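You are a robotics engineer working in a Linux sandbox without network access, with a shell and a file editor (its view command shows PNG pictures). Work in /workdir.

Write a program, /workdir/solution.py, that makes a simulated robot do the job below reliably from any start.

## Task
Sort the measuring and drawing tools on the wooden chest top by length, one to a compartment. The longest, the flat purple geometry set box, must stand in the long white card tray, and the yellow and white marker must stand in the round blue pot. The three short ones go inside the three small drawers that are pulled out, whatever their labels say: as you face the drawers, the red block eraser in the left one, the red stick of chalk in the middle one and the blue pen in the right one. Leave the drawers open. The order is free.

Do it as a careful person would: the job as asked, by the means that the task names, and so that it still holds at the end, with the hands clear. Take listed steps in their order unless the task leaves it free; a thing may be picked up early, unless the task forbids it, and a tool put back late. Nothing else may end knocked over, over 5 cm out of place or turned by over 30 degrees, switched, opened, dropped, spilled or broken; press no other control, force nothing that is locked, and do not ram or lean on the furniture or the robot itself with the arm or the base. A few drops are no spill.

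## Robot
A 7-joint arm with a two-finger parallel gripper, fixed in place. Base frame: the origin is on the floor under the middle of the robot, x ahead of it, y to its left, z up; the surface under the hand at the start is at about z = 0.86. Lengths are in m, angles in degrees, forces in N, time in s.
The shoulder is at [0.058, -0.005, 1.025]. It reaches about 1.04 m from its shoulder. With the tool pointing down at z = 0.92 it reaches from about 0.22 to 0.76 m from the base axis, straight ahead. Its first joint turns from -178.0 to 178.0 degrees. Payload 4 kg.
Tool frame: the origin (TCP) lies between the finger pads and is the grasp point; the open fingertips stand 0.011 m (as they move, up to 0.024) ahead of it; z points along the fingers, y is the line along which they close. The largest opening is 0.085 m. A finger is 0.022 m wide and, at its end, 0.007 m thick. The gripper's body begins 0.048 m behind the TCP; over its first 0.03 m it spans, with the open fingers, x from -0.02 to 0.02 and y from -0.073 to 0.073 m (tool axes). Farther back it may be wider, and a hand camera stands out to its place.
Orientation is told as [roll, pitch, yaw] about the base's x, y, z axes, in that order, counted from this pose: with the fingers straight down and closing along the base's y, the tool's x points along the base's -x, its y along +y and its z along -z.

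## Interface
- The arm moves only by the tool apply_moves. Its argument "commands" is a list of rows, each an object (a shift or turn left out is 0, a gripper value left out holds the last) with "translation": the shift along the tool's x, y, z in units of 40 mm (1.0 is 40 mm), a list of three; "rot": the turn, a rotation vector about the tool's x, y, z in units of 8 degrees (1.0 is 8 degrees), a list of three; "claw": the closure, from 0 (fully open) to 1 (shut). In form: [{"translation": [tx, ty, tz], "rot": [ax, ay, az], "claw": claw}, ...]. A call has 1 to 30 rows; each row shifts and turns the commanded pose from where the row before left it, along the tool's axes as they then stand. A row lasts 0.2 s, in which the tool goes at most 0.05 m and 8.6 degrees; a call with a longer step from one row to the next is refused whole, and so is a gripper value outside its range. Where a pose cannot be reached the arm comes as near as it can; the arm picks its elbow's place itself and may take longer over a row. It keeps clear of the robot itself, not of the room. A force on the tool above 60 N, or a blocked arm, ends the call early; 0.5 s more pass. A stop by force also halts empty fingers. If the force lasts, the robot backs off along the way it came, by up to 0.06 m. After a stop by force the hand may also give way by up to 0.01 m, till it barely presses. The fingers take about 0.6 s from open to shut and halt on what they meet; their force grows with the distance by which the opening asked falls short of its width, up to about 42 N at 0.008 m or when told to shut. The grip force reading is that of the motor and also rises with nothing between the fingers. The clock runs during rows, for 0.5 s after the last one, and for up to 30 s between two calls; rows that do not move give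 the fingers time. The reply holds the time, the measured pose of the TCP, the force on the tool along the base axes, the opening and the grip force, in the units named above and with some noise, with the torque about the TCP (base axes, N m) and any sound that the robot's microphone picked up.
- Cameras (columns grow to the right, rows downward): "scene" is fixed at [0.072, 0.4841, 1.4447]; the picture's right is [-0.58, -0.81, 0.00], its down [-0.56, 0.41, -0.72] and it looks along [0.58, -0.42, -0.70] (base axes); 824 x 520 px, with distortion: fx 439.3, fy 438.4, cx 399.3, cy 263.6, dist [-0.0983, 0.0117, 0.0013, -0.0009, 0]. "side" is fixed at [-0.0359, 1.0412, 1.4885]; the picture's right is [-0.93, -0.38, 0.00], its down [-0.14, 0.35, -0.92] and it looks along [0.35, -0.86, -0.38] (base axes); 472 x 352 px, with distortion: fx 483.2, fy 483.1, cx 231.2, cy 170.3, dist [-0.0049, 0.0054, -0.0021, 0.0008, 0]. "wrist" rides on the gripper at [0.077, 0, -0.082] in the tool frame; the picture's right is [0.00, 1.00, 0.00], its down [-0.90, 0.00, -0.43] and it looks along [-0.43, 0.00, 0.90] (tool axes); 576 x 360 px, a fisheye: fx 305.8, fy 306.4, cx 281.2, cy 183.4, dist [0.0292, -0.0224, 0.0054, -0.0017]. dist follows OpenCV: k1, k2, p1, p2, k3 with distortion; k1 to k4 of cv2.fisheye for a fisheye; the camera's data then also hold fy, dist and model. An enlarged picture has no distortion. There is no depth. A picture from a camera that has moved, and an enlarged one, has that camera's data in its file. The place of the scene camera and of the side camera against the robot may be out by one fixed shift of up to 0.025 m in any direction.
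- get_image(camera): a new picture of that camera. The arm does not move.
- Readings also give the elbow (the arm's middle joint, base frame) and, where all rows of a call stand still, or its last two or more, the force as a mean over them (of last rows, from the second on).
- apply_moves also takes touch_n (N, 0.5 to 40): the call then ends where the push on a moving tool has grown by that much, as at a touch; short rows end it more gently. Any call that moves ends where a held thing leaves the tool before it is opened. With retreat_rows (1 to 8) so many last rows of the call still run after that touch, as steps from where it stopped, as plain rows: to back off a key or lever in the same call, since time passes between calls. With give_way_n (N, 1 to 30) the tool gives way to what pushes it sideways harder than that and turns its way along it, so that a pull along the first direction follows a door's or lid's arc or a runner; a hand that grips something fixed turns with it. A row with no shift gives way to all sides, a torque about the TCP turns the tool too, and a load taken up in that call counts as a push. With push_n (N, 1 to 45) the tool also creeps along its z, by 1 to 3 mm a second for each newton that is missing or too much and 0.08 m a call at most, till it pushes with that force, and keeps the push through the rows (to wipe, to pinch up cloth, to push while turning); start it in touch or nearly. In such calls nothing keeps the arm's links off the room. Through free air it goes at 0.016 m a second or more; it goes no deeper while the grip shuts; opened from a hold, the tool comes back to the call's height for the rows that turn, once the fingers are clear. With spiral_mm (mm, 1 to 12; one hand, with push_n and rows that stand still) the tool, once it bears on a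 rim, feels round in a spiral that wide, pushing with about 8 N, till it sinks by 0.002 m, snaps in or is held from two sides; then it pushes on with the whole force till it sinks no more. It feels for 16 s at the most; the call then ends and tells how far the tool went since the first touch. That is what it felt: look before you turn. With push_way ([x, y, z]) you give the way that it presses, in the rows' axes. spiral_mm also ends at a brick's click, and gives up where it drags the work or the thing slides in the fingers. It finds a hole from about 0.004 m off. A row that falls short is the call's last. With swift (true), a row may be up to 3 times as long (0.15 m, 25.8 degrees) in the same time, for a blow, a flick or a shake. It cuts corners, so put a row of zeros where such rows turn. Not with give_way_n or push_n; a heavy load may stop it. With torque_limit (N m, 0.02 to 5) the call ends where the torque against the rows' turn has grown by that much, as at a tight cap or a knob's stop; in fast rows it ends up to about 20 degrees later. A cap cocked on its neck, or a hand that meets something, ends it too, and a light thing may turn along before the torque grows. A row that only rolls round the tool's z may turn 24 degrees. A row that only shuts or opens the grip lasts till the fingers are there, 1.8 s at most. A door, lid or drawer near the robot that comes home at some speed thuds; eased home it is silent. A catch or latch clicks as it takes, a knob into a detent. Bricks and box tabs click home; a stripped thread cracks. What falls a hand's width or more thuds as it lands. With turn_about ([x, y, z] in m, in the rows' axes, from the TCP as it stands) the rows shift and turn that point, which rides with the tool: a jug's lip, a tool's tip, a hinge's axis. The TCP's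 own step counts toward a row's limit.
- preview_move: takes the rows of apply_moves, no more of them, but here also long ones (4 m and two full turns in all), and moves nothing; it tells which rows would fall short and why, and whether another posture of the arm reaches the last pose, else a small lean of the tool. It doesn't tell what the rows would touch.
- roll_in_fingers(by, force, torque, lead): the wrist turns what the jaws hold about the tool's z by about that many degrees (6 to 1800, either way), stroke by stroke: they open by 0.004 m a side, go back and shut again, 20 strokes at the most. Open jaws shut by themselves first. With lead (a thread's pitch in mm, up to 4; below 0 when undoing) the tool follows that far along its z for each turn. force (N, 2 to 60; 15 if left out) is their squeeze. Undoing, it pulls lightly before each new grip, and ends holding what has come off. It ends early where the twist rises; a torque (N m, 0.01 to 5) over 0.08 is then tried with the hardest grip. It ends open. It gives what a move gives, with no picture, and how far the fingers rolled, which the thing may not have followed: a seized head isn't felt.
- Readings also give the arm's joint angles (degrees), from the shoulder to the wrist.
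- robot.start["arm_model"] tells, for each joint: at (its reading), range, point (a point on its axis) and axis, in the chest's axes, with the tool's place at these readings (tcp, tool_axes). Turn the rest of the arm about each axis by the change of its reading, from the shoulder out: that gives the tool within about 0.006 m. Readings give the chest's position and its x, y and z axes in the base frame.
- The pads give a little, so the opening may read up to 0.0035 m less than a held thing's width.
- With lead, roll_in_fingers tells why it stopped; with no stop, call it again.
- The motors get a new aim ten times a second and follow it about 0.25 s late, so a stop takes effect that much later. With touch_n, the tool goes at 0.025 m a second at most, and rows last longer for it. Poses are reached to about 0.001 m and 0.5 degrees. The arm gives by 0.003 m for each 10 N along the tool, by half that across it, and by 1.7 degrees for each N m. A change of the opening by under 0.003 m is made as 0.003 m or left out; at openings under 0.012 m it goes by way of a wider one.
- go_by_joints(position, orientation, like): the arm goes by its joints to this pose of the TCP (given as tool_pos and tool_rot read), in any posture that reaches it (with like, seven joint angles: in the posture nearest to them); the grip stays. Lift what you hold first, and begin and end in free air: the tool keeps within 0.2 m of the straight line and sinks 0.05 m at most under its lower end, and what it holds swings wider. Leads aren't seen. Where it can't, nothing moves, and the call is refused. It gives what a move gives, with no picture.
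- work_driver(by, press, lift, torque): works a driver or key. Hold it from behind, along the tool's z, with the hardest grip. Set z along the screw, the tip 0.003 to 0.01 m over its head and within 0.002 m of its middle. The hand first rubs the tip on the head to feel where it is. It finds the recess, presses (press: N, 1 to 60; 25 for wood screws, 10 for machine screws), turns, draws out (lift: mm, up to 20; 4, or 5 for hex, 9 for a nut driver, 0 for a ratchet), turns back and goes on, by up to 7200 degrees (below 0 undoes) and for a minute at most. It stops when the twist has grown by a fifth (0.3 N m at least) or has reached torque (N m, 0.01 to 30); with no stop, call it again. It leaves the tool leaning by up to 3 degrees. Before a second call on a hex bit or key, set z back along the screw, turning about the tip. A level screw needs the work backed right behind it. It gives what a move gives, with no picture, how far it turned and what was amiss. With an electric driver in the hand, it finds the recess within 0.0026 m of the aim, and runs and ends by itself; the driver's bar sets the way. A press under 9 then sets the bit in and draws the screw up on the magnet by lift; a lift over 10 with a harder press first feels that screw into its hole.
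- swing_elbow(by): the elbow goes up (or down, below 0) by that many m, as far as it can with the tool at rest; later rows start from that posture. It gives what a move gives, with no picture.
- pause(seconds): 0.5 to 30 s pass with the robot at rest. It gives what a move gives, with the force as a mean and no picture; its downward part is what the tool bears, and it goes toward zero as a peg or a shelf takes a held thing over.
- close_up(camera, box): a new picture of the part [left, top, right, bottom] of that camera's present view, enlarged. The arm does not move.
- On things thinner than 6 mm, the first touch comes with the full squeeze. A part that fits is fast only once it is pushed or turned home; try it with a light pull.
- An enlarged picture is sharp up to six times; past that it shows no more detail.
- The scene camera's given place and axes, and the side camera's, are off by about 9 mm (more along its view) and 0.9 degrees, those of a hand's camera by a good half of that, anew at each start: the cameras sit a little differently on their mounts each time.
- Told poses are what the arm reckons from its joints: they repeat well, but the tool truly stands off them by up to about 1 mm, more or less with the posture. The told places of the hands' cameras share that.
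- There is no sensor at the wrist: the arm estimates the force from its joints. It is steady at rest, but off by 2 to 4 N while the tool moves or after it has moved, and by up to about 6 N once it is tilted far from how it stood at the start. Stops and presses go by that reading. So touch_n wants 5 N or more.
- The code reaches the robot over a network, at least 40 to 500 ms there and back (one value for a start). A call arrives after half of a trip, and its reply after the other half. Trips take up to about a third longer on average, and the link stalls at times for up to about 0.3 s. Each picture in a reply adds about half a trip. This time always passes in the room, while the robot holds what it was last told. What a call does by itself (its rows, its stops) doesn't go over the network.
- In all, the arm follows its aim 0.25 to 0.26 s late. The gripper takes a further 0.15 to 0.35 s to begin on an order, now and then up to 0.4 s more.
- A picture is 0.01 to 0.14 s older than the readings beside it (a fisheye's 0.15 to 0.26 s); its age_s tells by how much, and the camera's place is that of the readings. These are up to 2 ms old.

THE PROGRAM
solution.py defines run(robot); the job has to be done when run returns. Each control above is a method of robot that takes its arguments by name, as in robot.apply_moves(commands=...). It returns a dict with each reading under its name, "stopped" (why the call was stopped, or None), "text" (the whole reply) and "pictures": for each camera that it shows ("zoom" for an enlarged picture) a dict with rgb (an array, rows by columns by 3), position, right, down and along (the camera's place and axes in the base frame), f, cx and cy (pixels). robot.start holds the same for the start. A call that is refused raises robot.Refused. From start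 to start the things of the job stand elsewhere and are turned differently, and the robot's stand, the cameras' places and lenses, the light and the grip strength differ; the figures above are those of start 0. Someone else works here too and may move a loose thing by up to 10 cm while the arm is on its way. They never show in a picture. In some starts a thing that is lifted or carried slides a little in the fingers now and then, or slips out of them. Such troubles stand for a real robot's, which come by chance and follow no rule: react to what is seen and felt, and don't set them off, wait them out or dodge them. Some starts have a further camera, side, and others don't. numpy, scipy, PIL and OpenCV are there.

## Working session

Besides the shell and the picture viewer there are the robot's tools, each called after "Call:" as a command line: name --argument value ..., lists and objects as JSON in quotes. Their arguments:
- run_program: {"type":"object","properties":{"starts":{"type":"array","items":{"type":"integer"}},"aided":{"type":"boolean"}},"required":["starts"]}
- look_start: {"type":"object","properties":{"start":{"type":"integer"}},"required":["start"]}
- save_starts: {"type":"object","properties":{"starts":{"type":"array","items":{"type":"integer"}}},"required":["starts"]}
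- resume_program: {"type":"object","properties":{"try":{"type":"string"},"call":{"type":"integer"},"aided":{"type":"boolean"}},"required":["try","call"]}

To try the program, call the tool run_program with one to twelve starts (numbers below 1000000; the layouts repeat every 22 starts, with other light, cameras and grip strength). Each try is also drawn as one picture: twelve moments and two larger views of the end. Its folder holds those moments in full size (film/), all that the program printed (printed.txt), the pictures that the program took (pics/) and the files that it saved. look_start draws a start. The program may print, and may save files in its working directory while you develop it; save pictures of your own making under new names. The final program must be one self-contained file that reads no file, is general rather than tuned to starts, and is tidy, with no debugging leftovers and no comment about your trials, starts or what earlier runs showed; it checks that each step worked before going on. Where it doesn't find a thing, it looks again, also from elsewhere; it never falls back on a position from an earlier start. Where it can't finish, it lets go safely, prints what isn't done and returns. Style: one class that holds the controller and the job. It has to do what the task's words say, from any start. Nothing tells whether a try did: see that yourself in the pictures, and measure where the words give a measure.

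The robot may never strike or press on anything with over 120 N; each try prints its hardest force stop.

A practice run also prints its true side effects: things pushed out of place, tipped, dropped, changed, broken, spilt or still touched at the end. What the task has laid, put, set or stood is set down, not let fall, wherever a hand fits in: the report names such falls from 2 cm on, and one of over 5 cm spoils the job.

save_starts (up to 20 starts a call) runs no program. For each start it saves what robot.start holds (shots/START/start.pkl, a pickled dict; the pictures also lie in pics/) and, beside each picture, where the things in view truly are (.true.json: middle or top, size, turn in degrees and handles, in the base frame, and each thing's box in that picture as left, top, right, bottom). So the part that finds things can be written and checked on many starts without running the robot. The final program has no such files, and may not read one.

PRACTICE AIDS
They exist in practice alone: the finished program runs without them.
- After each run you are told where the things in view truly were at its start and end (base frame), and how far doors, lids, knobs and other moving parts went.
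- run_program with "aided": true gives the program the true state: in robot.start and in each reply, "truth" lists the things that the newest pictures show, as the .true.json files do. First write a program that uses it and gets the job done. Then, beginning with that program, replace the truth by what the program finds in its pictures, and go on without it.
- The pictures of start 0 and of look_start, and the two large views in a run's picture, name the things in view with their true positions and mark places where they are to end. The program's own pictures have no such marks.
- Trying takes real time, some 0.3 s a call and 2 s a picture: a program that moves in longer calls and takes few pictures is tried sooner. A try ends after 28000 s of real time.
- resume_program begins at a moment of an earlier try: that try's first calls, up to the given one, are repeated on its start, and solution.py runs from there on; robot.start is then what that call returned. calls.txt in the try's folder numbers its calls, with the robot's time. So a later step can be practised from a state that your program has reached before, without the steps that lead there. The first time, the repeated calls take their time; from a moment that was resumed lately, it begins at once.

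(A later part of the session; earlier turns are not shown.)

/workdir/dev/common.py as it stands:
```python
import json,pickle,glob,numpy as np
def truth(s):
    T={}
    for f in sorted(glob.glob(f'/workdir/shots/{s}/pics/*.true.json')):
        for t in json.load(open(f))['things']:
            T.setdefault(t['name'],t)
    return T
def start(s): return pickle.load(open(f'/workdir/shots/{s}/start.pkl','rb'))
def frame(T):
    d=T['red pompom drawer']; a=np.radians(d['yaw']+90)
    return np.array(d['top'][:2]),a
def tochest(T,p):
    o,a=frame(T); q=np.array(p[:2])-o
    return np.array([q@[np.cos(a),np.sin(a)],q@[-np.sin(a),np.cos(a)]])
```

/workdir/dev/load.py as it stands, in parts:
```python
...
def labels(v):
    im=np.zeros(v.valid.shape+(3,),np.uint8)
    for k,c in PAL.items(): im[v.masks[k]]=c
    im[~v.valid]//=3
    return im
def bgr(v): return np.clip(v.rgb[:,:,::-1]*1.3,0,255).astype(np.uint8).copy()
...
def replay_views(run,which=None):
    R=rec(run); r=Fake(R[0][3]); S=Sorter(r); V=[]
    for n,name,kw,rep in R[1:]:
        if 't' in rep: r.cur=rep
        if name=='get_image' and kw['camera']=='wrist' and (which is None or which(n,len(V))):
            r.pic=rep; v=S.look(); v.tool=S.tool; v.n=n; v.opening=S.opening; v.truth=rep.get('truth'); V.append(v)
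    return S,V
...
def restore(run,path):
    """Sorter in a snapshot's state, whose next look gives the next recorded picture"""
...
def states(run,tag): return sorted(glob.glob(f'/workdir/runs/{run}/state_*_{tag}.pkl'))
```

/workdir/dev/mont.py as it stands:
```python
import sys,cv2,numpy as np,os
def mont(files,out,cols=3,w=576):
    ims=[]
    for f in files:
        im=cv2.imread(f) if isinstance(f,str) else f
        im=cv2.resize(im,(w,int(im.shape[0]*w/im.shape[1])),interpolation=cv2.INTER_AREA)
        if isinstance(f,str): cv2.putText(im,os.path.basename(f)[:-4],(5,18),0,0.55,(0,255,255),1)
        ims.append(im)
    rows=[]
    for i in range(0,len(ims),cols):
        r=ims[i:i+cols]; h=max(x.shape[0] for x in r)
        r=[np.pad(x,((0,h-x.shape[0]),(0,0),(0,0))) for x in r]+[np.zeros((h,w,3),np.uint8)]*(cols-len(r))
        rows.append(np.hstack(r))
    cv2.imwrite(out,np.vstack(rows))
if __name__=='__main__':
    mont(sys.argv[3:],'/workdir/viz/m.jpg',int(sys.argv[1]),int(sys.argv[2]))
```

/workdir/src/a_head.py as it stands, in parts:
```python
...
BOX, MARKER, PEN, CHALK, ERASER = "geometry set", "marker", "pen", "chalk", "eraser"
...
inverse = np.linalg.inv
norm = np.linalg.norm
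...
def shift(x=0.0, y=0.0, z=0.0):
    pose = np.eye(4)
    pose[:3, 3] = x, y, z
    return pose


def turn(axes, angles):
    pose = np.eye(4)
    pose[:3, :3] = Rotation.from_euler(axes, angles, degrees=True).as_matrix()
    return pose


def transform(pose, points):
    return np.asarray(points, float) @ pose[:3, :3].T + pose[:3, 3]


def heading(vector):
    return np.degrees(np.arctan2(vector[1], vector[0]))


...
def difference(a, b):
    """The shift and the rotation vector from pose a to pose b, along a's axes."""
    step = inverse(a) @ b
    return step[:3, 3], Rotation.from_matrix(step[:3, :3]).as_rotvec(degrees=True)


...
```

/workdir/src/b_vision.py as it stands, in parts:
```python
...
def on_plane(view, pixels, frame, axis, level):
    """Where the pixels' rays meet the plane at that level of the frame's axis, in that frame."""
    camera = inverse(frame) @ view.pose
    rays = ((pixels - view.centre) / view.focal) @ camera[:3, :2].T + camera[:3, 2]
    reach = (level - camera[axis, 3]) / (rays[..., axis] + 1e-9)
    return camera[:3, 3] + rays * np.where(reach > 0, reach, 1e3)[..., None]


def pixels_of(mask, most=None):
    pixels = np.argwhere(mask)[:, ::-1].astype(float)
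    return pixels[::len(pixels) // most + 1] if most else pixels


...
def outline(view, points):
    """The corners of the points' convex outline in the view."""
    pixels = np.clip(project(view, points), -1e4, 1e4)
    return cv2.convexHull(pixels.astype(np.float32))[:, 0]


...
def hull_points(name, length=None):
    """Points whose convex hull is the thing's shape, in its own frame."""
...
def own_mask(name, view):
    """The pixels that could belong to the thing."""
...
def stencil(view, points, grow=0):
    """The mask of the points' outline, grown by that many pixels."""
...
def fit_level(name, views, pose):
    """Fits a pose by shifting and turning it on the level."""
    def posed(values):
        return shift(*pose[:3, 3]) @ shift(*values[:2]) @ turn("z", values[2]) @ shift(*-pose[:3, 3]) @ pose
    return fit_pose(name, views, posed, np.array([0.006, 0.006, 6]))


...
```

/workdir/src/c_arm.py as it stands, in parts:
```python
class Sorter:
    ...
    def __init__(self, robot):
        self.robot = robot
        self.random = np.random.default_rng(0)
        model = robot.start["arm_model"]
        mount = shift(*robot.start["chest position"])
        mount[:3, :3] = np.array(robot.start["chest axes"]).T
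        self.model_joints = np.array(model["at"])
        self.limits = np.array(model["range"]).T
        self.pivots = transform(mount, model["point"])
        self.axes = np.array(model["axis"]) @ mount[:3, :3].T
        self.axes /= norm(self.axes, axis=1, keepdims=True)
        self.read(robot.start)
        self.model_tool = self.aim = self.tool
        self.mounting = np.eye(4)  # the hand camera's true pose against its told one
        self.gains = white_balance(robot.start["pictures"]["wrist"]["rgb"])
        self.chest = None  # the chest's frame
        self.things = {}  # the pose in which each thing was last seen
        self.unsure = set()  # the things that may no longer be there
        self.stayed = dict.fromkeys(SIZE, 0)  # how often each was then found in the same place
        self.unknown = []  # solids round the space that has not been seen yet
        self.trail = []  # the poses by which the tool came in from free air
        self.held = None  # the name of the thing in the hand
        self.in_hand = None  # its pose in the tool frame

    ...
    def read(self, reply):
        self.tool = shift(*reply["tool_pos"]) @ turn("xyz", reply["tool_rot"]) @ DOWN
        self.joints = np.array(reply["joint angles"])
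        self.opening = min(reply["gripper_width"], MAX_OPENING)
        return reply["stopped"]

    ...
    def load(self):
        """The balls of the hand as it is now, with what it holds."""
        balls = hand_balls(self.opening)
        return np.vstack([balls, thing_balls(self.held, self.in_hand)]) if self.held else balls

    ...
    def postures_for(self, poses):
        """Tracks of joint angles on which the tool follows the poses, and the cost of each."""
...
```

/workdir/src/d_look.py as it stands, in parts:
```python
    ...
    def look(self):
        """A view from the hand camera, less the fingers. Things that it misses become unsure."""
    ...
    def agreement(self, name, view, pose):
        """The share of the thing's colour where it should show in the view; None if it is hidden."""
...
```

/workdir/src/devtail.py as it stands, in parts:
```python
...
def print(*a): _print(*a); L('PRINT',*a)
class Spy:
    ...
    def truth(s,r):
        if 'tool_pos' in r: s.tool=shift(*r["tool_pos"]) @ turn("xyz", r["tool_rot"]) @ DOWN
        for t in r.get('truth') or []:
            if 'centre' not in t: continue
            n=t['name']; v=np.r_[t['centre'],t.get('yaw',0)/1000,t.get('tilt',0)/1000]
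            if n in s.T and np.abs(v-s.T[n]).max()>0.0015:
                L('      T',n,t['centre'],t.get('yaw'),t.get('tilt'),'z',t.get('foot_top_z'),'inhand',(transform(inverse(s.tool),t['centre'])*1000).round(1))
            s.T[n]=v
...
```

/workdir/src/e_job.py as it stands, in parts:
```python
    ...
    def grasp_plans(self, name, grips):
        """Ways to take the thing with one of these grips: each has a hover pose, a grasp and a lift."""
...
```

Call:
run_program --starts '[0,2,9,10,15,16]' --aided true

```text
start 0: the program ran to its end; ended at 553 s after 248 calls; force stops 0; side effects: none; picture: runs/014_start0/film.png
truly, at the start (base frame, m): geometry set middle [0.33, -0.4, 0.872], turned 0.0 degrees; display tray middle [0.511, -0.355, 0.895], turned -134.0 degrees; red chalk middle [0.425, -0.152, 0.865], turned 63.0 degrees; red pompom drawer top [0.587, -0.033, 0.871], turned -90.0 degrees; red eraser middle [0.4, -0.011, 0.865], turned -18.0 degrees; red eraser drawer top [0.587, 0.092, 0.871], turned -90.0 degrees; marker middle [0.399, 0.205, 0.866], turned -80.0 degrees; blue pen pot middle [0.413, 0.315, 0.91], turned 44.0 degrees; blue pen middle [0.323, -0.061, 0.864], turned -98.0 degrees; red chalk drawer top [0.587, -0.158, 0.871], turned -90.0 degrees; pink magnet drawer middle [0.684, -0.283, 1.188], slid to 0.0 (shut 0.0, open 0.12); yellow magnet drawer middle [0.684, -0.283, 1.113], slid to 0.0 (shut 0.0, open 0.12); white magnet drawer middle [0.684, -0.283, 1.263], slid to 0.0 (shut 0.0, open 0.12); green magnet drawer middle [0.684, -0.283, 1.038], slid to 0.0 (shut 0.0, open 0.12); pink chalk drawer middle [0.684, -0.158, 1.188], slid to 0.0 (shut 0.0, open 0.12); yellow chalk drawer middle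 [0.684, -0.158, 1.113], slid to 0.0 (shut 0.0, open 0.12)
truly, at the end (base frame, m): geometry set middle [0.512, -0.355, 0.964], turned 21.0 degrees; display tray middle [0.511, -0.355, 0.895], turned -134.0 degrees; red chalk middle [0.558, -0.032, 0.876], turned 90.0 degrees; red pompom drawer top [0.587, -0.033, 0.871], turned -90.0 degrees; red eraser middle [0.55, 0.093, 0.877], turned 90.0 degrees; red eraser drawer top [0.587, 0.092, 0.871], turned -90.0 degrees; marker middle [0.416, 0.337, 0.938], turned 161.0 degrees; blue pen pot middle [0.413, 0.315, 0.91], turned 44.0 degrees; blue pen middle [0.587, -0.144, 0.876], turned 114.0 degrees; red chalk drawer top [0.587, -0.158, 0.871], turned -90.0 degrees; pink pompom drawer middle [0.684, -0.033, 1.188], slid to 0.0 (shut 0.0, open 0.12); white pompom drawer middle [0.684, -0.033, 1.263], slid to 0.0 (shut 0.0, open 0.12); pink eraser drawer middle [0.684, 0.092, 1.188], slid to 0.0 (shut 0.0, open 0.12); yellow pompom drawer middle [0.684, -0.033, 1.113], slid to 0.0 (shut 0.0, open 0.12); white eraser drawer middle [0.684, 0.092, 1.263], slid to 0.0 (shut 0.0, open 0.12); yellow eraser drawer middle [0.684, 0.092, 1.113], slid to 0.0 (shut 0.0, open 0.12)
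truly, parts that move: pink magnet drawer slides from 0 (shut) to 120 (open) mm: 0 at the start, 0 to 0 on the way, 0 at the end; yellow magnet drawer slides from 0 (shut) to 120 (open) mm: 0 at the start, 0 to 0 on the way, 0 at the end; white magnet drawer slides from 0 (shut) to 120 (open) mm: 0 at the start, 0 to 0 on the way, 0 at the end; green magnet drawer slides from 0 (shut) to 120 (open) mm: 0 at the start, 0 to 0 on the way, 0 at the end; pink chalk drawer slides from 0 (shut) to 120 (open) mm: 0 at the start, 0 to 0 on the way, 0 at the end; yellow chalk drawer slides from 0 (shut) to 120 (open) mm: 0 at the start, 0 to 0 on the way, 0 at the end; green chalk drawer slides from 0 (shut) to 120 (open) mm: 0 at the start, 0 to 0 on the way, 0 at the end; white pompom drawer slides from 0 (shut) to 120 (open) mm: 0 at the start, 0 to 0 on the way, 0 at the end
Trying again: the eraser is not where it was.
Trying again: the eraser is not where it was.

start 2: the program ran to its end; ended at 552 s after 229 calls; force stops 0; side effects: none; picture: runs/014_start2/film.png
truly, at the start (base frame, m): geometry set middle [0.622, -0.014, 0.872], turned 45.0 degrees; display tray middle [0.804, 0.056, 0.895], turned -123.0 degrees; red chalk middle [0.493, 0.22, 0.865], turned -129.0 degrees; red pompom drawer top [0.544, 0.427, 0.871], turned -45.0 degrees; red eraser middle [0.443, 0.337, 0.865], turned -163.0 degrees; red eraser drawer top [0.455, 0.516, 0.871], turned -45.0 degrees; marker middle [0.335, 0.361, 0.866], turned -23.0 degrees; blue pen pot middle [0.206, 0.459, 0.91], turned 134.0 degrees; blue pen middle [0.369, 0.214, 0.864], turned -134.0 degrees; red chalk drawer top [0.632, 0.339, 0.871], turned -45.0 degrees; pink eraser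 drawer middle [0.524, 0.585, 1.188], slid to 0.0 (shut 0.0, open 0.12); pink pompom drawer middle [0.613, 0.496, 1.188], slid to 0.0 (shut 0.0, open 0.12); white eraser drawer middle [0.524, 0.585, 1.263], slid to 0.0 (shut 0.0, open 0.12); white pompom drawer middle [0.613, 0.496, 1.263], slid to 0.0 (shut 0.0, open 0.12); yellow eraser drawer middle [0.524, 0.585, 1.113], slid to 0.0 (shut 0.0, open 0.12); yellow pompom drawer middle [0.613, 0.496, 1.113], slid to 0.0 (shut 0.0, open 0.12)
truly, at the end (base frame, m): geometry set middle [0.807, 0.056, 0.964], turned 57.0 degrees; display tray middle [0.805, 0.056, 0.895], turned -123.0 degrees; red chalk middle [0.524, 0.408, 0.876], turned -45.0 degrees; red pompom drawer top [0.544, 0.427, 0.871], turned -45.0 degrees; red eraser middle [0.429, 0.489, 0.877], turned 135.0 degrees; red eraser drawer top [0.456, 0.516, 0.871], turned -45.0 degrees; marker middle [0.189, 0.473, 0.938], turned -176.0 degrees; blue pen pot middle [0.206, 0.459, 0.91], turned 134.0 degrees; blue pen middle [0.635, 0.327, 0.876], turned -69.0 degrees; red chalk drawer top [0.632, 0.339, 0.871], turned -45.0 degrees; pink eraser drawer middle [0.524, 0.585, 1.188], slid to 0.0 (shut 0.0, open 0.12); white eraser drawer middle [0.524, 0.585, 1.263], slid to 0.0 (shut 0.0, open 0.12); pink pompom drawer middle [0.613, 0.496, 1.188], slid to 0.0 (shut 0.0, open 0.12); yellow eraser drawer middle [0.524, 0.585, 1.113], slid to 0.0 (shut 0.0, open 0.12); white pompom drawer middle [0.613, 0.496, 1.263], slid to 0.0 (shut 0.0, open 0.12); yellow pompom drawer middle [0.613, 0.496, 1.113], slid to 0.0 (shut 0.0, open 0.12)
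truly, parts that move: pink eraser drawer slides from 0 (shut) to 120 (open) mm: 0 at the start, 0 to 0 on the way, 0 at the end; pink pompom drawer slides from 0 (shut) to 120 (open) mm: 0 at the start, 0 to 0 on the way, 0 at the end; white eraser drawer slides from 0 (shut) to 120 (open) mm: 0 at the start, 0 to 0 on the way, 0 at the end; white pompom drawer slides from 0 (shut) to 120 (open) mm: 0 at the start, 0 to 0 on the way, 0 at the end; yellow eraser drawer slides from 0 (shut) to 120 (open) mm: 0 at the start, 0 to 0 on the way, 0 at the end; yellow pompom drawer slides from 0 (shut) to 120 (open) mm: 0 at the start, 0 to 0 on the way, 0 at the end; red pompom drawer slides from 0 (shut) to 120 (open) mm: 120 at the start, 120 to 120 on the way, 120 at the end; red eraser drawer slides from 0 (shut) to 120 (open) mm: 120 at the start, 119.6 to 120 on the way, 119.6 at the end
Skipping a look: there is no clear way to look there.

start 9: the program ran to its end; ended at 793 s after 326 calls; force stops 0; side effects: none; picture: runs/014_start9/film.png
truly, at the start (base frame, m): geometry set middle [0.587, -0.049, 0.872], turned 45.0 degrees; display tray middle [0.747, 0.054, 0.895], turned -30.0 degrees; red chalk middle [0.448, 0.162, 0.865], turned 140.0 degrees; red pompom drawer top [0.509, 0.392, 0.871], turned -45.0 degrees; red eraser middle [0.345, 0.337, 0.865], turned -139.0 degrees; red eraser drawer top [0.42, 0.48, 0.871], turned -45.0 degrees; marker middle [0.269, 0.308, 0.866], turned -165.0 degrees; blue pen pot middle [0.187, 0.563, 0.91], turned 34.0 degrees; blue pen middle [0.357, 0.226, 0.864], turned 132.0 degrees; red chalk drawer top [0.597, 0.303, 0.871], turned -45.0 degrees; white pompom drawer middle [0.578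, 0.461, 1.263], slid to 0.0 (shut 0.0, open 0.12); pink pompom drawer middle [0.578, 0.461, 1.188], slid to 0.0 (shut 0.0, open 0.12); white eraser drawer middle [0.489, 0.549, 1.263], slid to 0.0 (shut 0.0, open 0.12); pink eraser drawer middle [0.489, 0.549, 1.188], slid to 0.0 (shut 0.0, open 0.12); black pompom drawer middle [0.578, 0.461, 1.338], slid to 0.0 (shut 0.0, open 0.12); yellow pompom drawer middle [0.578, 0.461, 1.113], slid to 0.0 (shut 0.0, open 0.12)
truly, at the end (base frame, m): geometry set middle [0.75, 0.052, 0.964], turned -30.0 degrees; display tray middle [0.747, 0.054, 0.895], turned -30.0 degrees; red chalk middle [0.489, 0.373, 0.876], turned 134.0 degrees; red pompom drawer top [0.509, 0.392, 0.871], turned -45.0 degrees; red eraser middle [0.401, 0.46, 0.877], turned 135.0 degrees; red eraser drawer top [0.42, 0.48, 0.871], turned -45.0 degrees; marker middle [0.186, 0.583, 0.937], turned -50.0 degrees; blue pen pot middle [0.187, 0.562, 0.91], turned 34.0 degrees; blue pen middle [0.585, 0.304, 0.876], turned -21.0 degrees; red chalk drawer top [0.597, 0.304, 0.871], turned -45.0 degrees; pink eraser drawer middle [0.489, 0.549, 1.188], slid to 0.0 (shut 0.0, open 0.12); white eraser drawer middle [0.489, 0.549, 1.263], slid to 0.0 (shut 0.0, open 0.12); pink pompom drawer middle [0.578, 0.461, 1.188], slid to 0.0 (shut 0.0, open 0.12); yellow eraser drawer middle [0.489, 0.549, 1.113], slid to 0.0 (shut 0.0, open 0.12); white pompom drawer middle [0.578, 0.461, 1.263], slid to 0.0 (shut 0.0, open 0.12); yellow pompom drawer middle [0.578, 0.461, 1.113], slid to 0.0 (shut 0.0, open 0.12)
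truly, parts that move: white pompom drawer slides from 0 (shut) to 120 (open) mm: 0 at the start, 0 to 0 on the way, 0 at the end; pink pompom drawer slides from 0 (shut) to 120 (open) mm: 0 at the start, 0 to 0 on the way, 0 at the end; white eraser drawer slides from 0 (shut) to 120 (open) mm: 0 at the start, 0 to 0 on the way, 0 at the end; pink eraser drawer slides from 0 (shut) to 120 (open) mm: 0 at the start, 0 to 0 on the way, 0 at the end; black pompom drawer slides from 0 (shut) to 120 (open) mm: 0 at the start, 0 to 0 on the way, 0 at the end; yellow pompom drawer slides from 0 (shut) to 120 (open) mm: 0 at the start, 0 to 0 on the way, 0 at the end; pink chalk drawer slides from 0 (shut) to 120 (open) mm: 0 at the start, 0 to 0 on the way, 0 at the end; white chalk drawer slides from 0 (shut) to 120 (open) mm: 0 at the start, 0 to 0 on the way, 0 at the end
Trying again: the pen slipped out of the fingers.
Trying again: the marker slipped out of the fingers.
Trying again: the marker is not where it was.
Trying again: the marker is not where it was.
Skipping a look: there is no clear way to look there.
Skipping a look: there is no clear way to look there.

start 10: the program ran to its end; ended at 2062 s after 909 calls; force stops 0; side effects: none; picture: runs/014_start10/film.png
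truly, at the start (base frame, m): geometry set middle [0.38, -0.4, 0.872], turned 0.0 degrees; display tray middle [0.55, -0.403, 0.895], turned 86.0 degrees; red chalk middle [0.412, -0.131, 0.865], turned 133.0 degrees; red pompom drawer top [0.637, -0.033, 0.871], turned -90.0 degrees; red eraser middle [0.438, 0.059, 0.865], turned 135.0 degrees; red eraser drawer top [0.637, 0.092, 0.871], turned -90.0 degrees; marker middle [0.463, 0.162, 0.866], turned 125.0 degrees; blue pen pot middle [0.424, 0.359, 0.91], turned 89.0 degrees; blue pen middle [0.375, -0.048, 0.864], turned -71.0 degrees; red chalk drawer top [0.637, -0.158, 0.871], turned -90.0 degrees; red eraser drawer middle [0.614, 0.092, 0.888], slid to 0.12 (shut 0.0, open 0.12); pink eraser drawer middle [0.734, 0.092, 1.188], slid to 0.0 (shut 0.0, open 0.12); yellow eraser drawer middle [0.734, 0.092, 1.113], slid to 0.0 (shut 0.0, open 0.12); red pompom drawer middle [0.614, -0.033, 0.888], slid to 0.12 (shut 0.0, open 0.12); white eraser drawer middle [0.734, 0.092, 1.263], slid to 0.0 (shut 0.0, open 0.12); green eraser drawer middle [0.734, 0.092, 1.038], slid to 0.0 (shut 0.0, open 0.12)
truly, at the end (base frame, m): geometry set middle [0.553, -0.402, 0.964], turned -70.0 degrees; display tray middle [0.55, -0.403, 0.895], turned 86.0 degrees; red chalk middle [0.609, -0.031, 0.876], turned 89.0 degrees; red pompom drawer top [0.637, -0.033, 0.871], turned -90.0 degrees; red eraser middle [0.604, 0.092, 0.877], turned -90.0 degrees; red eraser drawer top [0.637, 0.092, 0.871], turned -90.0 degrees; marker middle [0.461, 0.355, 0.935], turned -104.0 degrees; blue pen pot middle [0.414, 0.365, 0.91], turned 98.0 degrees; blue pen middle [0.639, -0.144, 0.876], turned 114.0 degrees; red chalk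 drawer top [0.637, -0.158, 0.871], turned -90.0 degrees; pink pompom drawer middle [0.734, -0.033, 1.188], slid to 0.0 (shut 0.0, open 0.12); white pompom drawer middle [0.734, -0.033, 1.263], slid to 0.0 (shut 0.0, open 0.12); pink eraser drawer middle [0.734, 0.092, 1.188], slid to 0.0 (shut 0.0, open 0.12); yellow pompom drawer middle [0.734, -0.033, 1.113], slid to 0.0 (shut 0.0, open 0.12); white eraser drawer middle [0.734, 0.092, 1.263], slid to 0.0 (shut 0.0, open 0.12); yellow eraser drawer middle [0.734, 0.092, 1.113], slid to 0.0 (shut 0.0, open 0.12)
truly, parts that move: red eraser drawer slides from 0 (shut) to 120 (open) mm: 120 at the start, 119.9 to 120 on the way, 119.9 at the end; pink eraser drawer slides from 0 (shut) to 120 (open) mm: 0 at the start, 0 to 0 on the way, 0 at the end; yellow eraser drawer slides from 0 (shut) to 120 (open) mm: 0 at the start, 0 to 0 on the way, 0 at the end; red pompom drawer slides from 0 (shut) to 120 (open) mm: 120 at the start, 119.9 to 120 on the way, 119.9 at the end; white eraser drawer slides from 0 (shut) to 120 (open) mm: 0 at the start, 0 to 0 on the way, 0 at the end; green eraser drawer slides from 0 (shut) to 120 (open) mm: 0 at the start, 0 to 0 on the way, 0 at the end; yellow magnet drawer slides from 0 (shut) to 120 (open) mm: 0 at the start, 0 to 0 on the way, 0 at the end; pink magnet drawer slides from 0 (shut) to 120 (open) mm: 0 at the start, 0 to 0 on the way, 0 at the end
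Trying again: the eraser is not where it was.
Trying again: the marker is not where it was.
Trying again: the marker is not where it was.
Trying again: a move fell short (stopped in row 13: the force on the tool changed by as much as was asked; the commanded pose now lies on the row's line, as far along as the tool got).
Trying again: there is no clear way to take the marker.
Trying again: there is no clear way to take the marker.
Trying again: there is no clear way to take the marker.
Trying again: there is no clear way to take the marker.
Trying again: there is no clear way to take the marker.
Trying again: there is no clear way to take the marker.
Trying again: there is no clear way to take the marker.
Trying again: there is no clear way to take the marker.
Trying again: there is no clear way to take the marker.
Trying again: there is no clear way to take the marker.
Trying again: there is no clear way to take the marker.
Trying again: there is no clear way to take the marker.
Trying again: there is no clear way to take the marker.
Trying again: there is no clear way to take the marker.
Trying again: there is no clear way to take the marker.
Trying again: there is no clear way to take the marker.
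Trying again: there is no clear way to take the marker.
Not done: the marker was not seen in its compartment.

start 15: the program ran to its end; ended at 763 s after 301 calls; force stops 0; side effects: none; picture: runs/014_start15/film.png
truly, at the start (base frame, m): geometry set middle [0.587, -0.049, 0.872], turned 45.0 degrees; display tray middle [0.807, 0.008, 0.895], turned 142.0 degrees; red chalk middle [0.483, 0.196, 0.865], turned -54.0 degrees; red pompom drawer top [0.508, 0.392, 0.871], turned -45.0 degrees; red eraser middle [0.393, 0.249, 0.865], turned 144.0 degrees; red eraser drawer top [0.42, 0.48, 0.871], turned -45.0 degrees; marker middle [0.24, 0.587, 0.866], turned 22.0 degrees; blue pen pot middle [0.102, 0.446, 0.91], turned -170.0 degrees; blue pen middle [0.335, 0.154, 0.864], turned -137.0 degrees; red chalk drawer middle [0.581, 0.288, 0.888], slid to 0.12 (shut 0.0, open 0.12); red pompom drawer middle [0.493, 0.376, 0.888], slid to 0.12 (shut 0.0, open 0.12); pink chalk drawer middle [0.666, 0.373, 1.188], slid to 0.0 (shut 0.0, open 0.12); yellow chalk drawer middle [0.666, 0.373, 1.113], slid to 0.0 (shut 0.0, open 0.12); pink magnet drawer middle [0.754, 0.284, 1.188], slid to 0.0 (shut 0.0, open 0.12); yellow magnet drawer middle [0.754, 0.284, 1.113], slid to 0.0 (shut 0.0, open 0.12); white chalk drawer middle [0.666, 0.373, 1.263], slid to 0.0 (shut 0.0, open 0.12)
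truly, at the end (base frame, m): geometry set middle [0.808, 0.008, 0.964], turned -27.0 degrees; display tray middle [0.808, 0.008, 0.895], turned 142.0 degrees; red chalk middle [0.486, 0.371, 0.876], turned -46.0 degrees; red pompom drawer top [0.508, 0.392, 0.871], turned -45.0 degrees; red eraser middle [0.399, 0.458, 0.877], turned -45.0 degrees; red eraser drawer top [0.42, 0.48, 0.871], turned -45.0 degrees; marker middle [0.082, 0.45, 0.938], turned -143.0 degrees; blue pen pot middle [0.102, 0.446, 0.91], turned -170.0 degrees; blue pen middle [0.588, 0.307, 0.876], turned 159.0 degrees; red chalk drawer top [0.597, 0.304, 0.871], turned -45.0 degrees; pink eraser drawer middle [0.489, 0.549, 1.188], slid to 0.0 (shut 0.0, open 0.12); white eraser drawer middle [0.489, 0.549, 1.263], slid to 0.0 (shut 0.0, open 0.12); pink pompom drawer middle [0.577, 0.461, 1.188], slid to 0.0 (shut 0.0, open 0.12); yellow eraser drawer middle [0.489, 0.549, 1.113], slid to 0.0 (shut 0.0, open 0.12); white pompom drawer middle [0.577, 0.461, 1.263], slid to 0.0 (shut 0.0, open 0.12); yellow pompom drawer middle [0.577, 0.461, 1.113], slid to 0.0 (shut 0.0, open 0.12)
truly, parts that move: red chalk drawer slides from 0 (shut) to 120 (open) mm: 120 at the start, 119.7 to 120 on the way, 119.7 at the end; red pompom drawer slides from 0 (shut) to 120 (open) mm: 120 at the start, 119.9 to 120 on the way, 119.9 at the end; pink chalk drawer slides from 0 (shut) to 120 (open) mm: 0 at the start, 0 to 0 on the way, 0 at the end; yellow chalk drawer slides from 0 (shut) to 120 (open) mm: 0 at the start, 0 to 0 on the way, 0 at the end; pink magnet drawer slides from 0 (shut) to 120 (open) mm: 0 at the start, 0 to 0 on the way, 0 at the end; yellow magnet drawer slides from 0 (shut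) to 120 (open) mm: 0 at the start, 0 to 0 on the way, 0 at the end; white chalk drawer slides from 0 (shut) to 120 (open) mm: 0 at the start, 0 to 0 on the way, 0 at the end; yellow pompom drawer slides from 0 (shut) to 120 (open) mm: 0 at the start, 0 to 0 on the way, 0 at the end
Trying again: the eraser is not where it was.
Trying again: the marker is not where it was.
Trying again: the marker is not where it was.
Trying again: there is no clear route for the arm.
Skipping a look: there is no clear way to look there.

start 16: the program ran to its end; ended at 1393 s after 519 calls; force stops 0; side effects: none; picture: runs/014_start16/film.png
truly, at the start (base frame, m): geometry set middle [0.587, -0.12, 0.872], turned 45.0 degrees; display tray middle [0.725, 0.019, 0.895], turned 139.0 degrees; red chalk middle [0.477, 0.137, 0.865], turned 36.0 degrees; red pompom drawer top [0.508, 0.321, 0.871], turned -45.0 degrees; red eraser middle [0.368, 0.278, 0.865], turned -142.0 degrees; red eraser drawer top [0.42, 0.41, 0.871], turned -45.0 degrees; marker middle [0.24, 0.492, 0.866], turned 57.0 degrees; blue pen pot middle [0.105, 0.368, 0.91], turned 58.0 degrees; blue pen middle [0.317, 0.178, 0.864], turned -7.0 degrees; red chalk drawer top [0.597, 0.233, 0.871], turned -45.0 degrees; pink eraser drawer middle [0.489, 0.479, 1.188], slid to 0.0 (shut 0.0, open 0.12); yellow eraser drawer middle [0.489, 0.479, 1.113], slid to 0.0 (shut 0.0, open 0.12); red eraser drawer middle [0.404, 0.394, 0.888], slid to 0.12 (shut 0.0, open 0.12); pink pompom drawer middle [0.577, 0.39, 1.188], slid to 0.0 (shut 0.0, open 0.12); yellow pompom drawer middle [0.577, 0.39, 1.113], slid to 0.0 (shut 0.0, open 0.12); white eraser drawer middle [0.489, 0.479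, 1.263], slid to 0.0 (shut 0.0, open 0.12)
truly, at the end (base frame, m): geometry set middle [0.744, 0.005, 0.964], turned -30.0 degrees; display tray middle [0.725, 0.019, 0.895], turned 139.0 degrees; red chalk middle [0.491, 0.299, 0.876], turned -45.0 degrees; red pompom drawer top [0.508, 0.321, 0.871], turned -45.0 degrees; red eraser middle [0.368, 0.278, 0.865], turned -142.0 degrees; red eraser drawer top [0.42, 0.41, 0.871], turned -45.0 degrees; marker middle [0.085, 0.378, 0.938], turned -167.0 degrees; blue pen pot middle [0.105, 0.368, 0.91], turned 58.0 degrees; blue pen middle [0.586, 0.24, 0.876], turned 158.0 degrees; red chalk drawer top [0.597, 0.233, 0.871], turned -45.0 degrees; pink eraser drawer middle [0.489, 0.479, 1.188], slid to 0.0 (shut 0.0, open 0.12); white eraser drawer middle [0.489, 0.479, 1.263], slid to 0.0 (shut 0.0, open 0.12); yellow eraser drawer middle [0.489, 0.479, 1.113], slid to 0.0 (shut 0.0, open 0.12); pink peg drawer middle [0.401, 0.567, 1.188], slid to 0.0 (shut 0.0, open 0.12); pink pompom drawer middle [0.577, 0.39, 1.188], slid to 0.0 (shut 0.0, open 0.12); white peg drawer middle [0.401, 0.567, 1.263], slid to 0.0 (shut 0.0, open 0.12)
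truly, parts that move: pink eraser drawer slides from 0 (shut) to 120 (open) mm: 0 at the start, 0 to 0 on the way, 0 at the end; yellow eraser drawer slides from 0 (shut) to 120 (open) mm: 0 at the start, 0 to 0 on the way, 0 at the end; red eraser drawer slides from 0 (shut) to 120 (open) mm: 120 at the start, 120 to 120 on the way, 120 at the end; pink pompom drawer slides from 0 (shut) to 120 (open) mm: 0 at the start, 0 to 0 on the way, 0 at the end; yellow pompom drawer slides from 0 (shut) to 120 (open) mm: 0 at the start, 0 to 0 on the way, 0 at the end; white eraser drawer slides from 0 (shut) to 120 (open) mm: 0 at the start, 0 to 0 on the way, 0 at the end; white pompom drawer slides from 0 (shut) to 120 (open) mm: 0 at the start, 0 to 0 on the way, 0 at the end; green pompom drawer slides from 0 (shut) to 120 (open) mm: 0 at the start, 0 to 0 on the way, 0 at the end
Trying again: there is no clear way to take the eraser.
Trying again: there is no clear way to take the eraser.
Trying again: there is no clear way to take the eraser.
Trying again: there is no clear way to take the eraser.
Trying again: there is no clear way to take the eraser.
Trying again: there is no clear way to take the eraser.
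Trying again: there is no clear way to take the eraser.
Trying again: the marker is not where it was.
Trying again: the marker is not where it was.
Trying again: the marker slipped out of the fingers.
Trying again: the marker is not where it was.
Trying again: the marker is not where it was.
Skipping a look: there is no clear route for the arm.
Skipping a look: the arm was stopped (it found no way there; nothing moved).
Trying again: the geometry set is not where it was.
Skipping a look: there is no clear way to look there.
Skipping a look: there is no clear way to look there.
Trying again: there is no clear way to take the eraser.
Trying again: there is no clear way to take the eraser.
Trying again: there is no clear way to take the eraser.
Trying again: there is no clear way to take the eraser.
Trying again: there is no clear way to take the eraser.
Trying again: there is no clear way to take the eraser.
Trying again: there is no clear way to take the eraser.
Trying again: there is no clear way to take the eraser.
Trying again: there is no clear way to take the eraser.
Trying again: there is no clear way to take the eraser.
Trying again: there is no clear way to take the eraser.
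Trying again: there is no clear way to take the eraser.
Trying again: there is no clear way to take the eraser.
Trying again: there is no clear way to take the eraser.
Not done: the eraser was not seen in its compartment.
```

```bash
cd /workdir; n=$(grep -n "fell short" runs/014_start10/log.txt | head -1 | cut -d: -f1); sed -n $((n-32)),$((n+3))p runs/014_start10/log.txt | cut -c1-150; grep -n "=====" runs/014_start10/log.txt | head -10;  python3 dev/events.py runs/014_start{0,9,10,15,16} | cut -c1-170 | head -50
```

```text
      T marker [0.516, 0.207, 0.994] -120.0 70 z [0.929, 1.058] inhand [-39.3  -2.4  35.5]
# 182 go t454  [-207.9  310.4  253.7] w14.4 33.9 F [2 0 0] [  1  16 -73 126 -82 -67  41] dl3  
      T marker [0.48, 0.291, 1.066] -89.0 87 z [0.991, 1.141] inhand [-38.4  -2.5  36. ]
# 183 go t457  [-244.5  392.9  254.2] w14.4 33.9 F [ 2  0 -2] [ 19  25 -72 111 -92 -80  64] dl4  
      T marker [0.438, 0.362, 1.063] -83.0 80 z [0.988, 1.139] inhand [-38.3  -1.2  36. ]
# 185 get_image
@ hold marker SLID [-49.4  -0.3  33.7] [-37.9  -1.6  35.6]
@ travel put the marker down cost 0.1
# 186 go t461 cpu2 [-226.6  400.7  270.4] w14.4 33.6 F [ 1 -1 -1] [ 24  25 -66 110 -88 -80  63] dl1  
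      T marker [0.46, 0.37, 1.081] -84.0 85 z [1.006, 1.156] inhand [-37.9  -1.6  35.5]
# 187 go t462  [-222.3  392.5  268.7] w14.4 33.8 F [0 0 0] [ 26  24 -61 109 -91 -80  59] dl3  
      T marker [0.464, 0.364, 1.079] -88.0 84 z [1.004, 1.155] inhand [-38.   -2.   35.9]
# 188 go t464  [-219.3  384.7  273.6] w14.4 33.5 F [ 1  0 -2] [ 22  24 -66 109 -90 -82  57] dl1  
      T marker [0.467, 0.358, 1.084] -90.0 84 z [1.009, 1.16] inhand [-38.   -2.1  36.1]
# 189 go t465  [-243.7  392.7  262.8] w14.4 33.7 F [ 2  0 -3] [ 27  23 -63 116 -87 -81  57] dl4  
      T marker [0.445, 0.363, 1.074] -83.0 88 z [0.999, 1.149] inhand [-37.9  -1.5  35.8]
# 191 get_image
@ hold marker SLID [-60.8  -0.9  28. ] [-38.   -1.6  35.6]
@ travel put the marker down cost 0.1
# 192 go t470 cpu2 [-231.6  360.8  280.5] w14.4 33.6 F [ 1  0 -3] [ 34  23 -55 113 -89 -90  47] dl0  
      T marker [0.462, 0.332, 1.094] -95.0 92 z [1.018, 1.169] inhand [-37.8  -1.9  35.7]
# 193 go t471  [-235.1  376.2  270. ] w14.4 33.8 F [ 3  1 -2] [ 44  24 -45 111 -91 -88  40] dl2  
      T marker [0.459, 0.351, 1.084] -98.0 92 z [1.009, 1.159] inhand [-37.9  -2.1  35.9]
# 194 go t472  [-237.2  374.9  274.7] w14.4 33.6 F [ 2  0 -1] [ 51  25 -37 109 -92 -91  38] dl2  
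      T marker [0.459, 0.348, 1.089] -101.0 94 z [1.014, 1.164] inhand [-38.8  -1.8  35.7]
# 195 go t474  [-243.7  391.4  270.4] w14.4 33.6 F [ 2  0 -2] [ 58  26 -30 107 -93 -90  50] dl0  
      T marker [0.452, 0.356, 1.084] -98.0 95 z [1.009, 1.16] inhand [-38.3  -1.4  36.1]
# 197 get_image
@ hold marker  [-60.8  -0.9  28. ] [-38.5  -1.5  35.9]
# 198 ap t478  [-243.5  391.3  220.9] w14.4 33.6 F [ 1  0 -1]  stopped in row 13: the force on the tool chan 
      T marker [0.457, 0.355, 1.036] -99.0 102 z [0.961, 1.11] inhand [-35.8  -1.   40.2]
      T blue pen pot [0.428, 0.358, 0.91] 89.0 0 z [0.86, 0.96] inhand [-165.     0.    44.4]
PRINT Trying again: a move fell short (stopped in row 13: the force on the tool changed by as much as was asked; the commanded pose now lies on the ro
# 199 ap t481  [-242.9  391.4  269. ] w14.4 33.3 F [ 2  1 -1]   
      T marker [0.458, 0.355, 1.084] -99.0 102 z [1.009, 1.158] inhand [-35.3  -1.1  41.1]
# 200 go t485  [-234.6  344.9  273.7] w14.4 33.7 F [ 2  1 -3] [ 55  11 -22 119 -94 -69  69] dl1  
25:@ ===== pick eraser
48:@ ===== pick eraser
84:@ ===== pick chalk
125:@ ===== pick pen
164:@ ===== pick marker
182:@ ===== pick marker
203:@ ===== pick marker
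355:@ ===== pick marker
372:@ ===== pick marker
400:@ ===== pick marker
014_start0
   #35 t69.9 ap red eraser  [-0.222  0.022  0.005] -> [-0.206  0.102  0.005] -12.0 0 inhand [ -1.  -0. 102.] [ 80. -10.   5.]
   #164 t386.3 ap marker  [-0.21   0.363  0.079] -> [-0.206  0.37   0.078] 161.0 74 inhand [-37.  -1.  28.] [-35.   3.  35.]
014_start9
   #132 t307.2 (held 1.7) apply_moves stopped in row 6: the held thing left the tool; the commande  [-0.257 -0.101  0.088]
   #132 t307.2 ap blue pen  [-0.257 -0.082  0.004] -> [-0.268 -0.082  0.004] 50.0 60 inhand [-4. -0. 31.] [28. 12. 82.]
   #133 t313.8 ap blue pen  [-0.268 -0.082  0.004] -> [-0.275 -0.083  0.004] 47.0 0 inhand [28. 12. 82.] [-3. 17. 46.]
   #159 t382.6 ap blue pen HELD21.8 [-0.043 -0.116  0.035] -> [-0.043 -0.116  0.016] -21.0 1 inhand [-4. -0. 31.] [-6. -0. 28.]
   #182 t437.6 (held 2.0) apply_moves stopped in row 8: the held thing left the tool; the commande  [-0.239  0.153  0.112]
   #184 t448.3 ap marker  [-0.266  0.111  0.006] -> [-0.264  0.115  0.006] -162.0 60 inhand [-27.  -1.  53.] [-30.  -1. 123.]
   #253 t624.0 ap marker  [-0.133  0.359  0.079] -> [-0.128  0.363  0.077] -50.0 80 inhand [-31.  -0.  42.] [-28.   1.  48.]
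   #270 t662.9 ap geometry set  [-0.292 -0.367  0.012] -> [-0.33  -0.371  0.012] 46.0 90 inhand [28. -0. 32.] [27. -4. 32.]
014_start10
   #32 t67.3 ap red eraser  [-0.234  0.092  0.005] -> [-0.293  0.064  0.005] 132.0 0 inhand [  0.  -1. 103.] [-60. -23.  35.]
   #198 t478.3 ap marker HELD34.9 [-0.22   0.389  0.224] -> [-0.215  0.388  0.176] -99.0 102 inhand [-39.  -2.  36.] [-36.  -1.  40.]
   #198 t478.3 ap blue pen pot HELD34.9 [-0.248  0.392  0.05 ] -> [-0.244  0.391  0.05 ] 89.0 0 inhand [-214.   -1.   54.] [-165.    0.   44.]
   #218 t520.2 ap blue pen pot HELD76.8 [-0.244  0.391  0.05 ] -> [-0.253  0.396  0.05 ] 96.0 0 inhand [-213.   -2.   56.] [-104.   -7.   16.]
   #219 t524.4 ap blue pen pot HELD81.0 [-0.253  0.396  0.05 ] -> [-0.258  0.398  0.05 ] 98.0 0 inhand [-104.   -7.   16.] [-81.  -8.   4.]
   #222 t527.1 ap marker  [-0.211  0.388  0.084] -> [-0.211  0.388  0.075] -104.0 100 inhand [-36.  -2.  41.] [-44.  -2.  43.]
014_start15
   #122 t298.6 ap blue pen HELD23.3 [-0.04  -0.114  0.031] -> [-0.04  -0.114  0.016] 159.0 31 inhand [-7.  1. 36.] [-9.  2. 33.]
   #205 t509.8 ap marker  [-0.291  0.334  0.079] -> [-0.295  0.342  0.078] -143.0 76 inhand [-37.  -1.  27.] [-35.  -2.  36.]
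   #257 t674.0 go geometry set HELD12.5 [-0.234 -0.457  0.164] -> [-0.237 -0.469  0.175] -6.0 26 inhand [-43.   0.  47.] [-47.  -0.  43.]
014_start16
   #205 t572.4 (held 1.5) apply_moves stopped in row 5: the held thing left the tool; the commande  [-0.114  0.356  0.081]
   #205 t572.4 ap marker  [-0.104  0.31   0.006] -> [-0.128  0.305  0.006] -123.0 120 inhand [-36.   1.  35.] [-18. -24.  86.]
   #285 t765.0 ap marker  [-0.294  0.331  0.079] -> [-0.294  0.339  0.078] -167.0 100 inhand [-36.   0.  35.] [-33.   4.  42.]
   #304 t804.4 ap geometry set  [-0.291 -0.368  0.012] -> [-0.261 -0.44   0.012] 46.0 90 inhand [-29.  -1. 102.] [ 1. 71. 38.]
   #343 t896.1 go geometry set HELD8.9 [-0.334 -0.439  0.072] -> [-0.221 -0.474  0.134] 30.0 99 inhand [-42.   0.  48.] [-39.   0.  52.]
   #346 t905.6 go geometry set HELD18.4 [-0.149 -0.469  0.259] -> [-0.094 -0.391  0.193] -30.0 5 inhand [-39.   0.  52.] [-46.   0.  50.]
```

```bash
cd /workdir; cat > /tmp/c.py <<'EOF'
import sys; sys.path.insert(0,'/workdir/dev')
from load import *
from mont import mont
import re
ims=[]
for run in sys.argv[1:]:
    L=open(f'runs/{run}/log.txt').read().split('\n')
    ns=[]
    for i,l in enumerate(L):
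        if 'marker is not where' in l:
            ns.append(next(int(x.split()[1]) for x in L[i::-1] if 'get_image' in x))
    for n in ns[:1]:
        S=restore(run,f'/workdir/runs/{run}/state_{n-2:03d}_confirm.pkl'); v=S.look(); name=MARKER
        p=fit_level(name,[v],S.things[name]); print(run,n,difference(S.things[name],p),S.agreement(name,v,p),S.unsure)
        im=bgr(v); cv2.polylines(im,[outline(v,transform(p,hull_points(name))).astype(np.int32)],True,(0,255,0)); l=labels(v); o=np.dstack([own_mask(name,v)*255]*3).astype(np.uint8)
        ims+=[a[200:520,350:520] for a in (im,l,o)]
for n in (185,191):
    run='014_start10'; S=restore(run,f'/workdir/runs/{run}/state_{n-2:03d}_hold.pkl'); v=S.look(); im=bgr(v); name=MARKER
    cv2.polylines(im,[outline(v,transform(S.tool@S.in_hand,hull_points(name,0.098))).astype(np.int32)],True,(0,255,0)); l=labels(v); o=np.dstack([own_mask(name,v)*255]*3).astype(np.uint8)
    ims+=[a[200:520,350:520] for a in (im,l,o)]
mont(ims,'/workdir/viz/m.jpg',9,170)
EOF
python3 /tmp/c.py 014_start{9,10,15,16}
```

```text
014_start9 203 (array([ 0.0545, -0.0006,  0.    ]), array([ 0.    ,  0.    , -0.3312])) 0.9090909090909091 set()
014_start10 140 (array([-0.0467,  0.0005,  0.    ]), array([0.    , 0.    , 0.2445])) 1.0 set()
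014_start15 146 (array([0.0247, 0.    , 0.    ]), array([ 0.   ,  0.   , -0.303])) 1.0 set()
014_start16 157 (array([-0.0462, -0.0005,  0.    ]), array([0.   , 0.   , 0.103])) 0.9090909090909091 set()
```

View /workdir/viz/m.jpg

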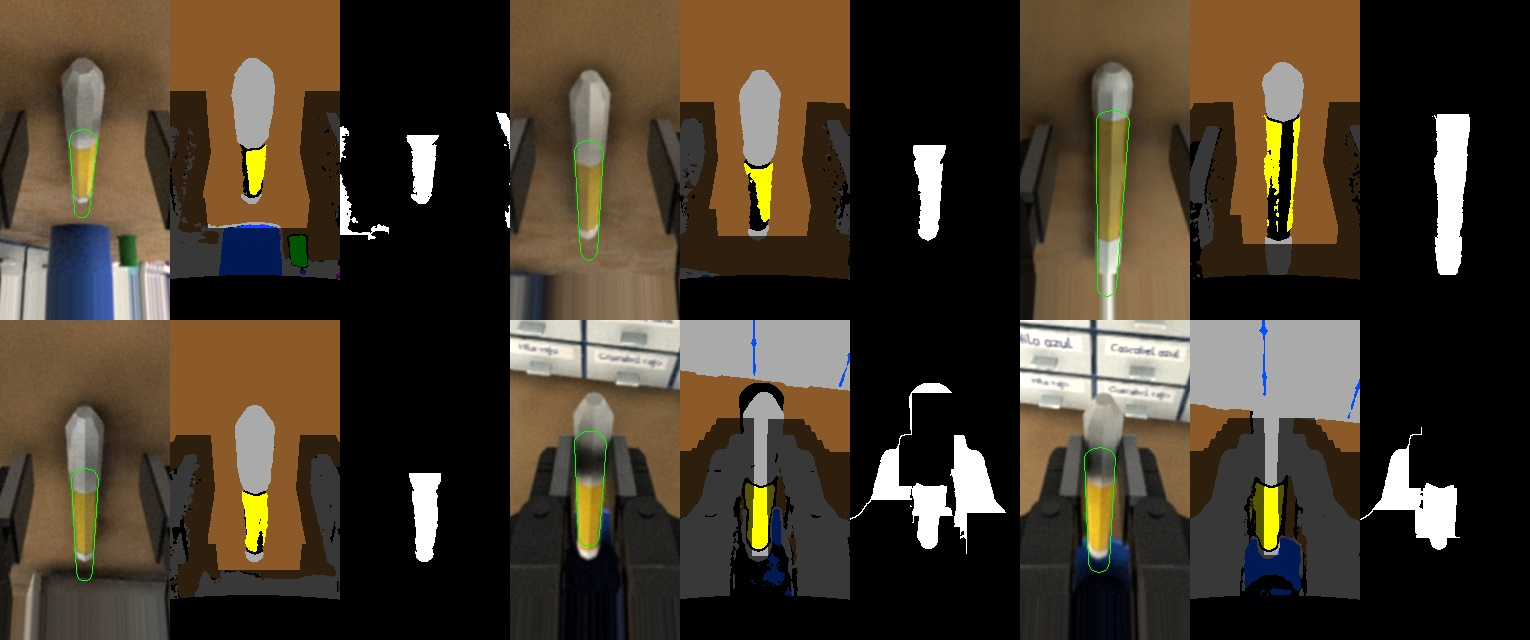

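```bash
cd /workdir; cat > /tmp/b.py <<'EOF'
import sys; sys.path.insert(0,'/workdir/dev')
from load import *
for run in ('014_start0','014_start2','014_start9','014_start10'):
    S,V=replay_views(run,lambda n,k:k<8); t=truth(int(run.split('start')[1]))['marker']; M=shift(*t['centre'])@turn('z',t['yaw']+90)
    m=pickle.load(open(states(run,'pick')[0],'rb'))
    for v in V[3:]:
        v.pose=v.told@m['mounting']; near=stencil(v,transform(M,hull_points(MARKER)),8)
        px=pixels_of(v.masks['yellow']&near)
        if len(px)>300 and norm(v.pose[:2,3]-M[:2,3])<0.15:
            x=on_plane(v,px,M,2,0)[:,0]; a=on_plane(v,pixels_of(~v.masks['wood']&near),M,2,0)[:,0]; print(run,np.percentile(x,[0.3,99.7])*1000,np.percentile(a,[0.3,99.7])*1000)
run='014_start16'; S=restore(run,states(run,'pick')[0]); C=inverse(S.chest)
for n,p in S.things.items(): print(n,(C@p)[:3,3],heading((C@p)[:3,0]))
print('base',C[:3,3],heading(C[:3,0]))
for g in (good_grips,any_grips):
    P=list(S.grasp_plans(ERASER,g(ERASER))); print(len(P),[round(p.cost,1) for p in P],[S.postures_for(p.poses)[1].min() for p in P[:6]])
EOF
python3 /tmp/b.py; grep -n get_image runs/014_start16/log.txt | sed -n 9,10p
```

```text
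014_start0 [-55.6757  25.892 ] [-85.9426  75.9823]
014_start0 [-54.7772  26.5649] [-75.0129  76.4416]
014_start2 [-55.6657  25.1707] [-75.3223  76.0266]
014_start2 [-55.0172  26.0058] [-75.0908  75.4885]
014_start9 [-53.0082  27.3134] [-73.7312  86.7811]
014_start9 [-56.2356  24.4043] [-75.647   75.2322]
014_start10 [-56.6375  23.3054] [-76.6189  73.5751]
geometry set [-0.2893 -0.3677  0.0125] -90.02700533194974
tray [-0.0931 -0.3669  0.035 ] 93.27205429300179
pot [-0.2868  0.3203  0.05  ] 8.891623822833147
thread reel [-0.1686  0.4329  0.018 ] 11.517268530314313
marker [-0.1016  0.3102  0.006 ] 101.80985432261411
pen [-0.2673  0.0347  0.0045] -142.5039286443321
chalk [-0.1849 -0.1091  0.005 ] 81.28667270614692
eraser [-0.1617  0.068   0.0055] 82.6594542847352
base [-0.6193  0.1329 -0.86  ] -44.95907831416667
0 [] []
0 [] []
35:# 34 get_image
37:# 37 get_image
```

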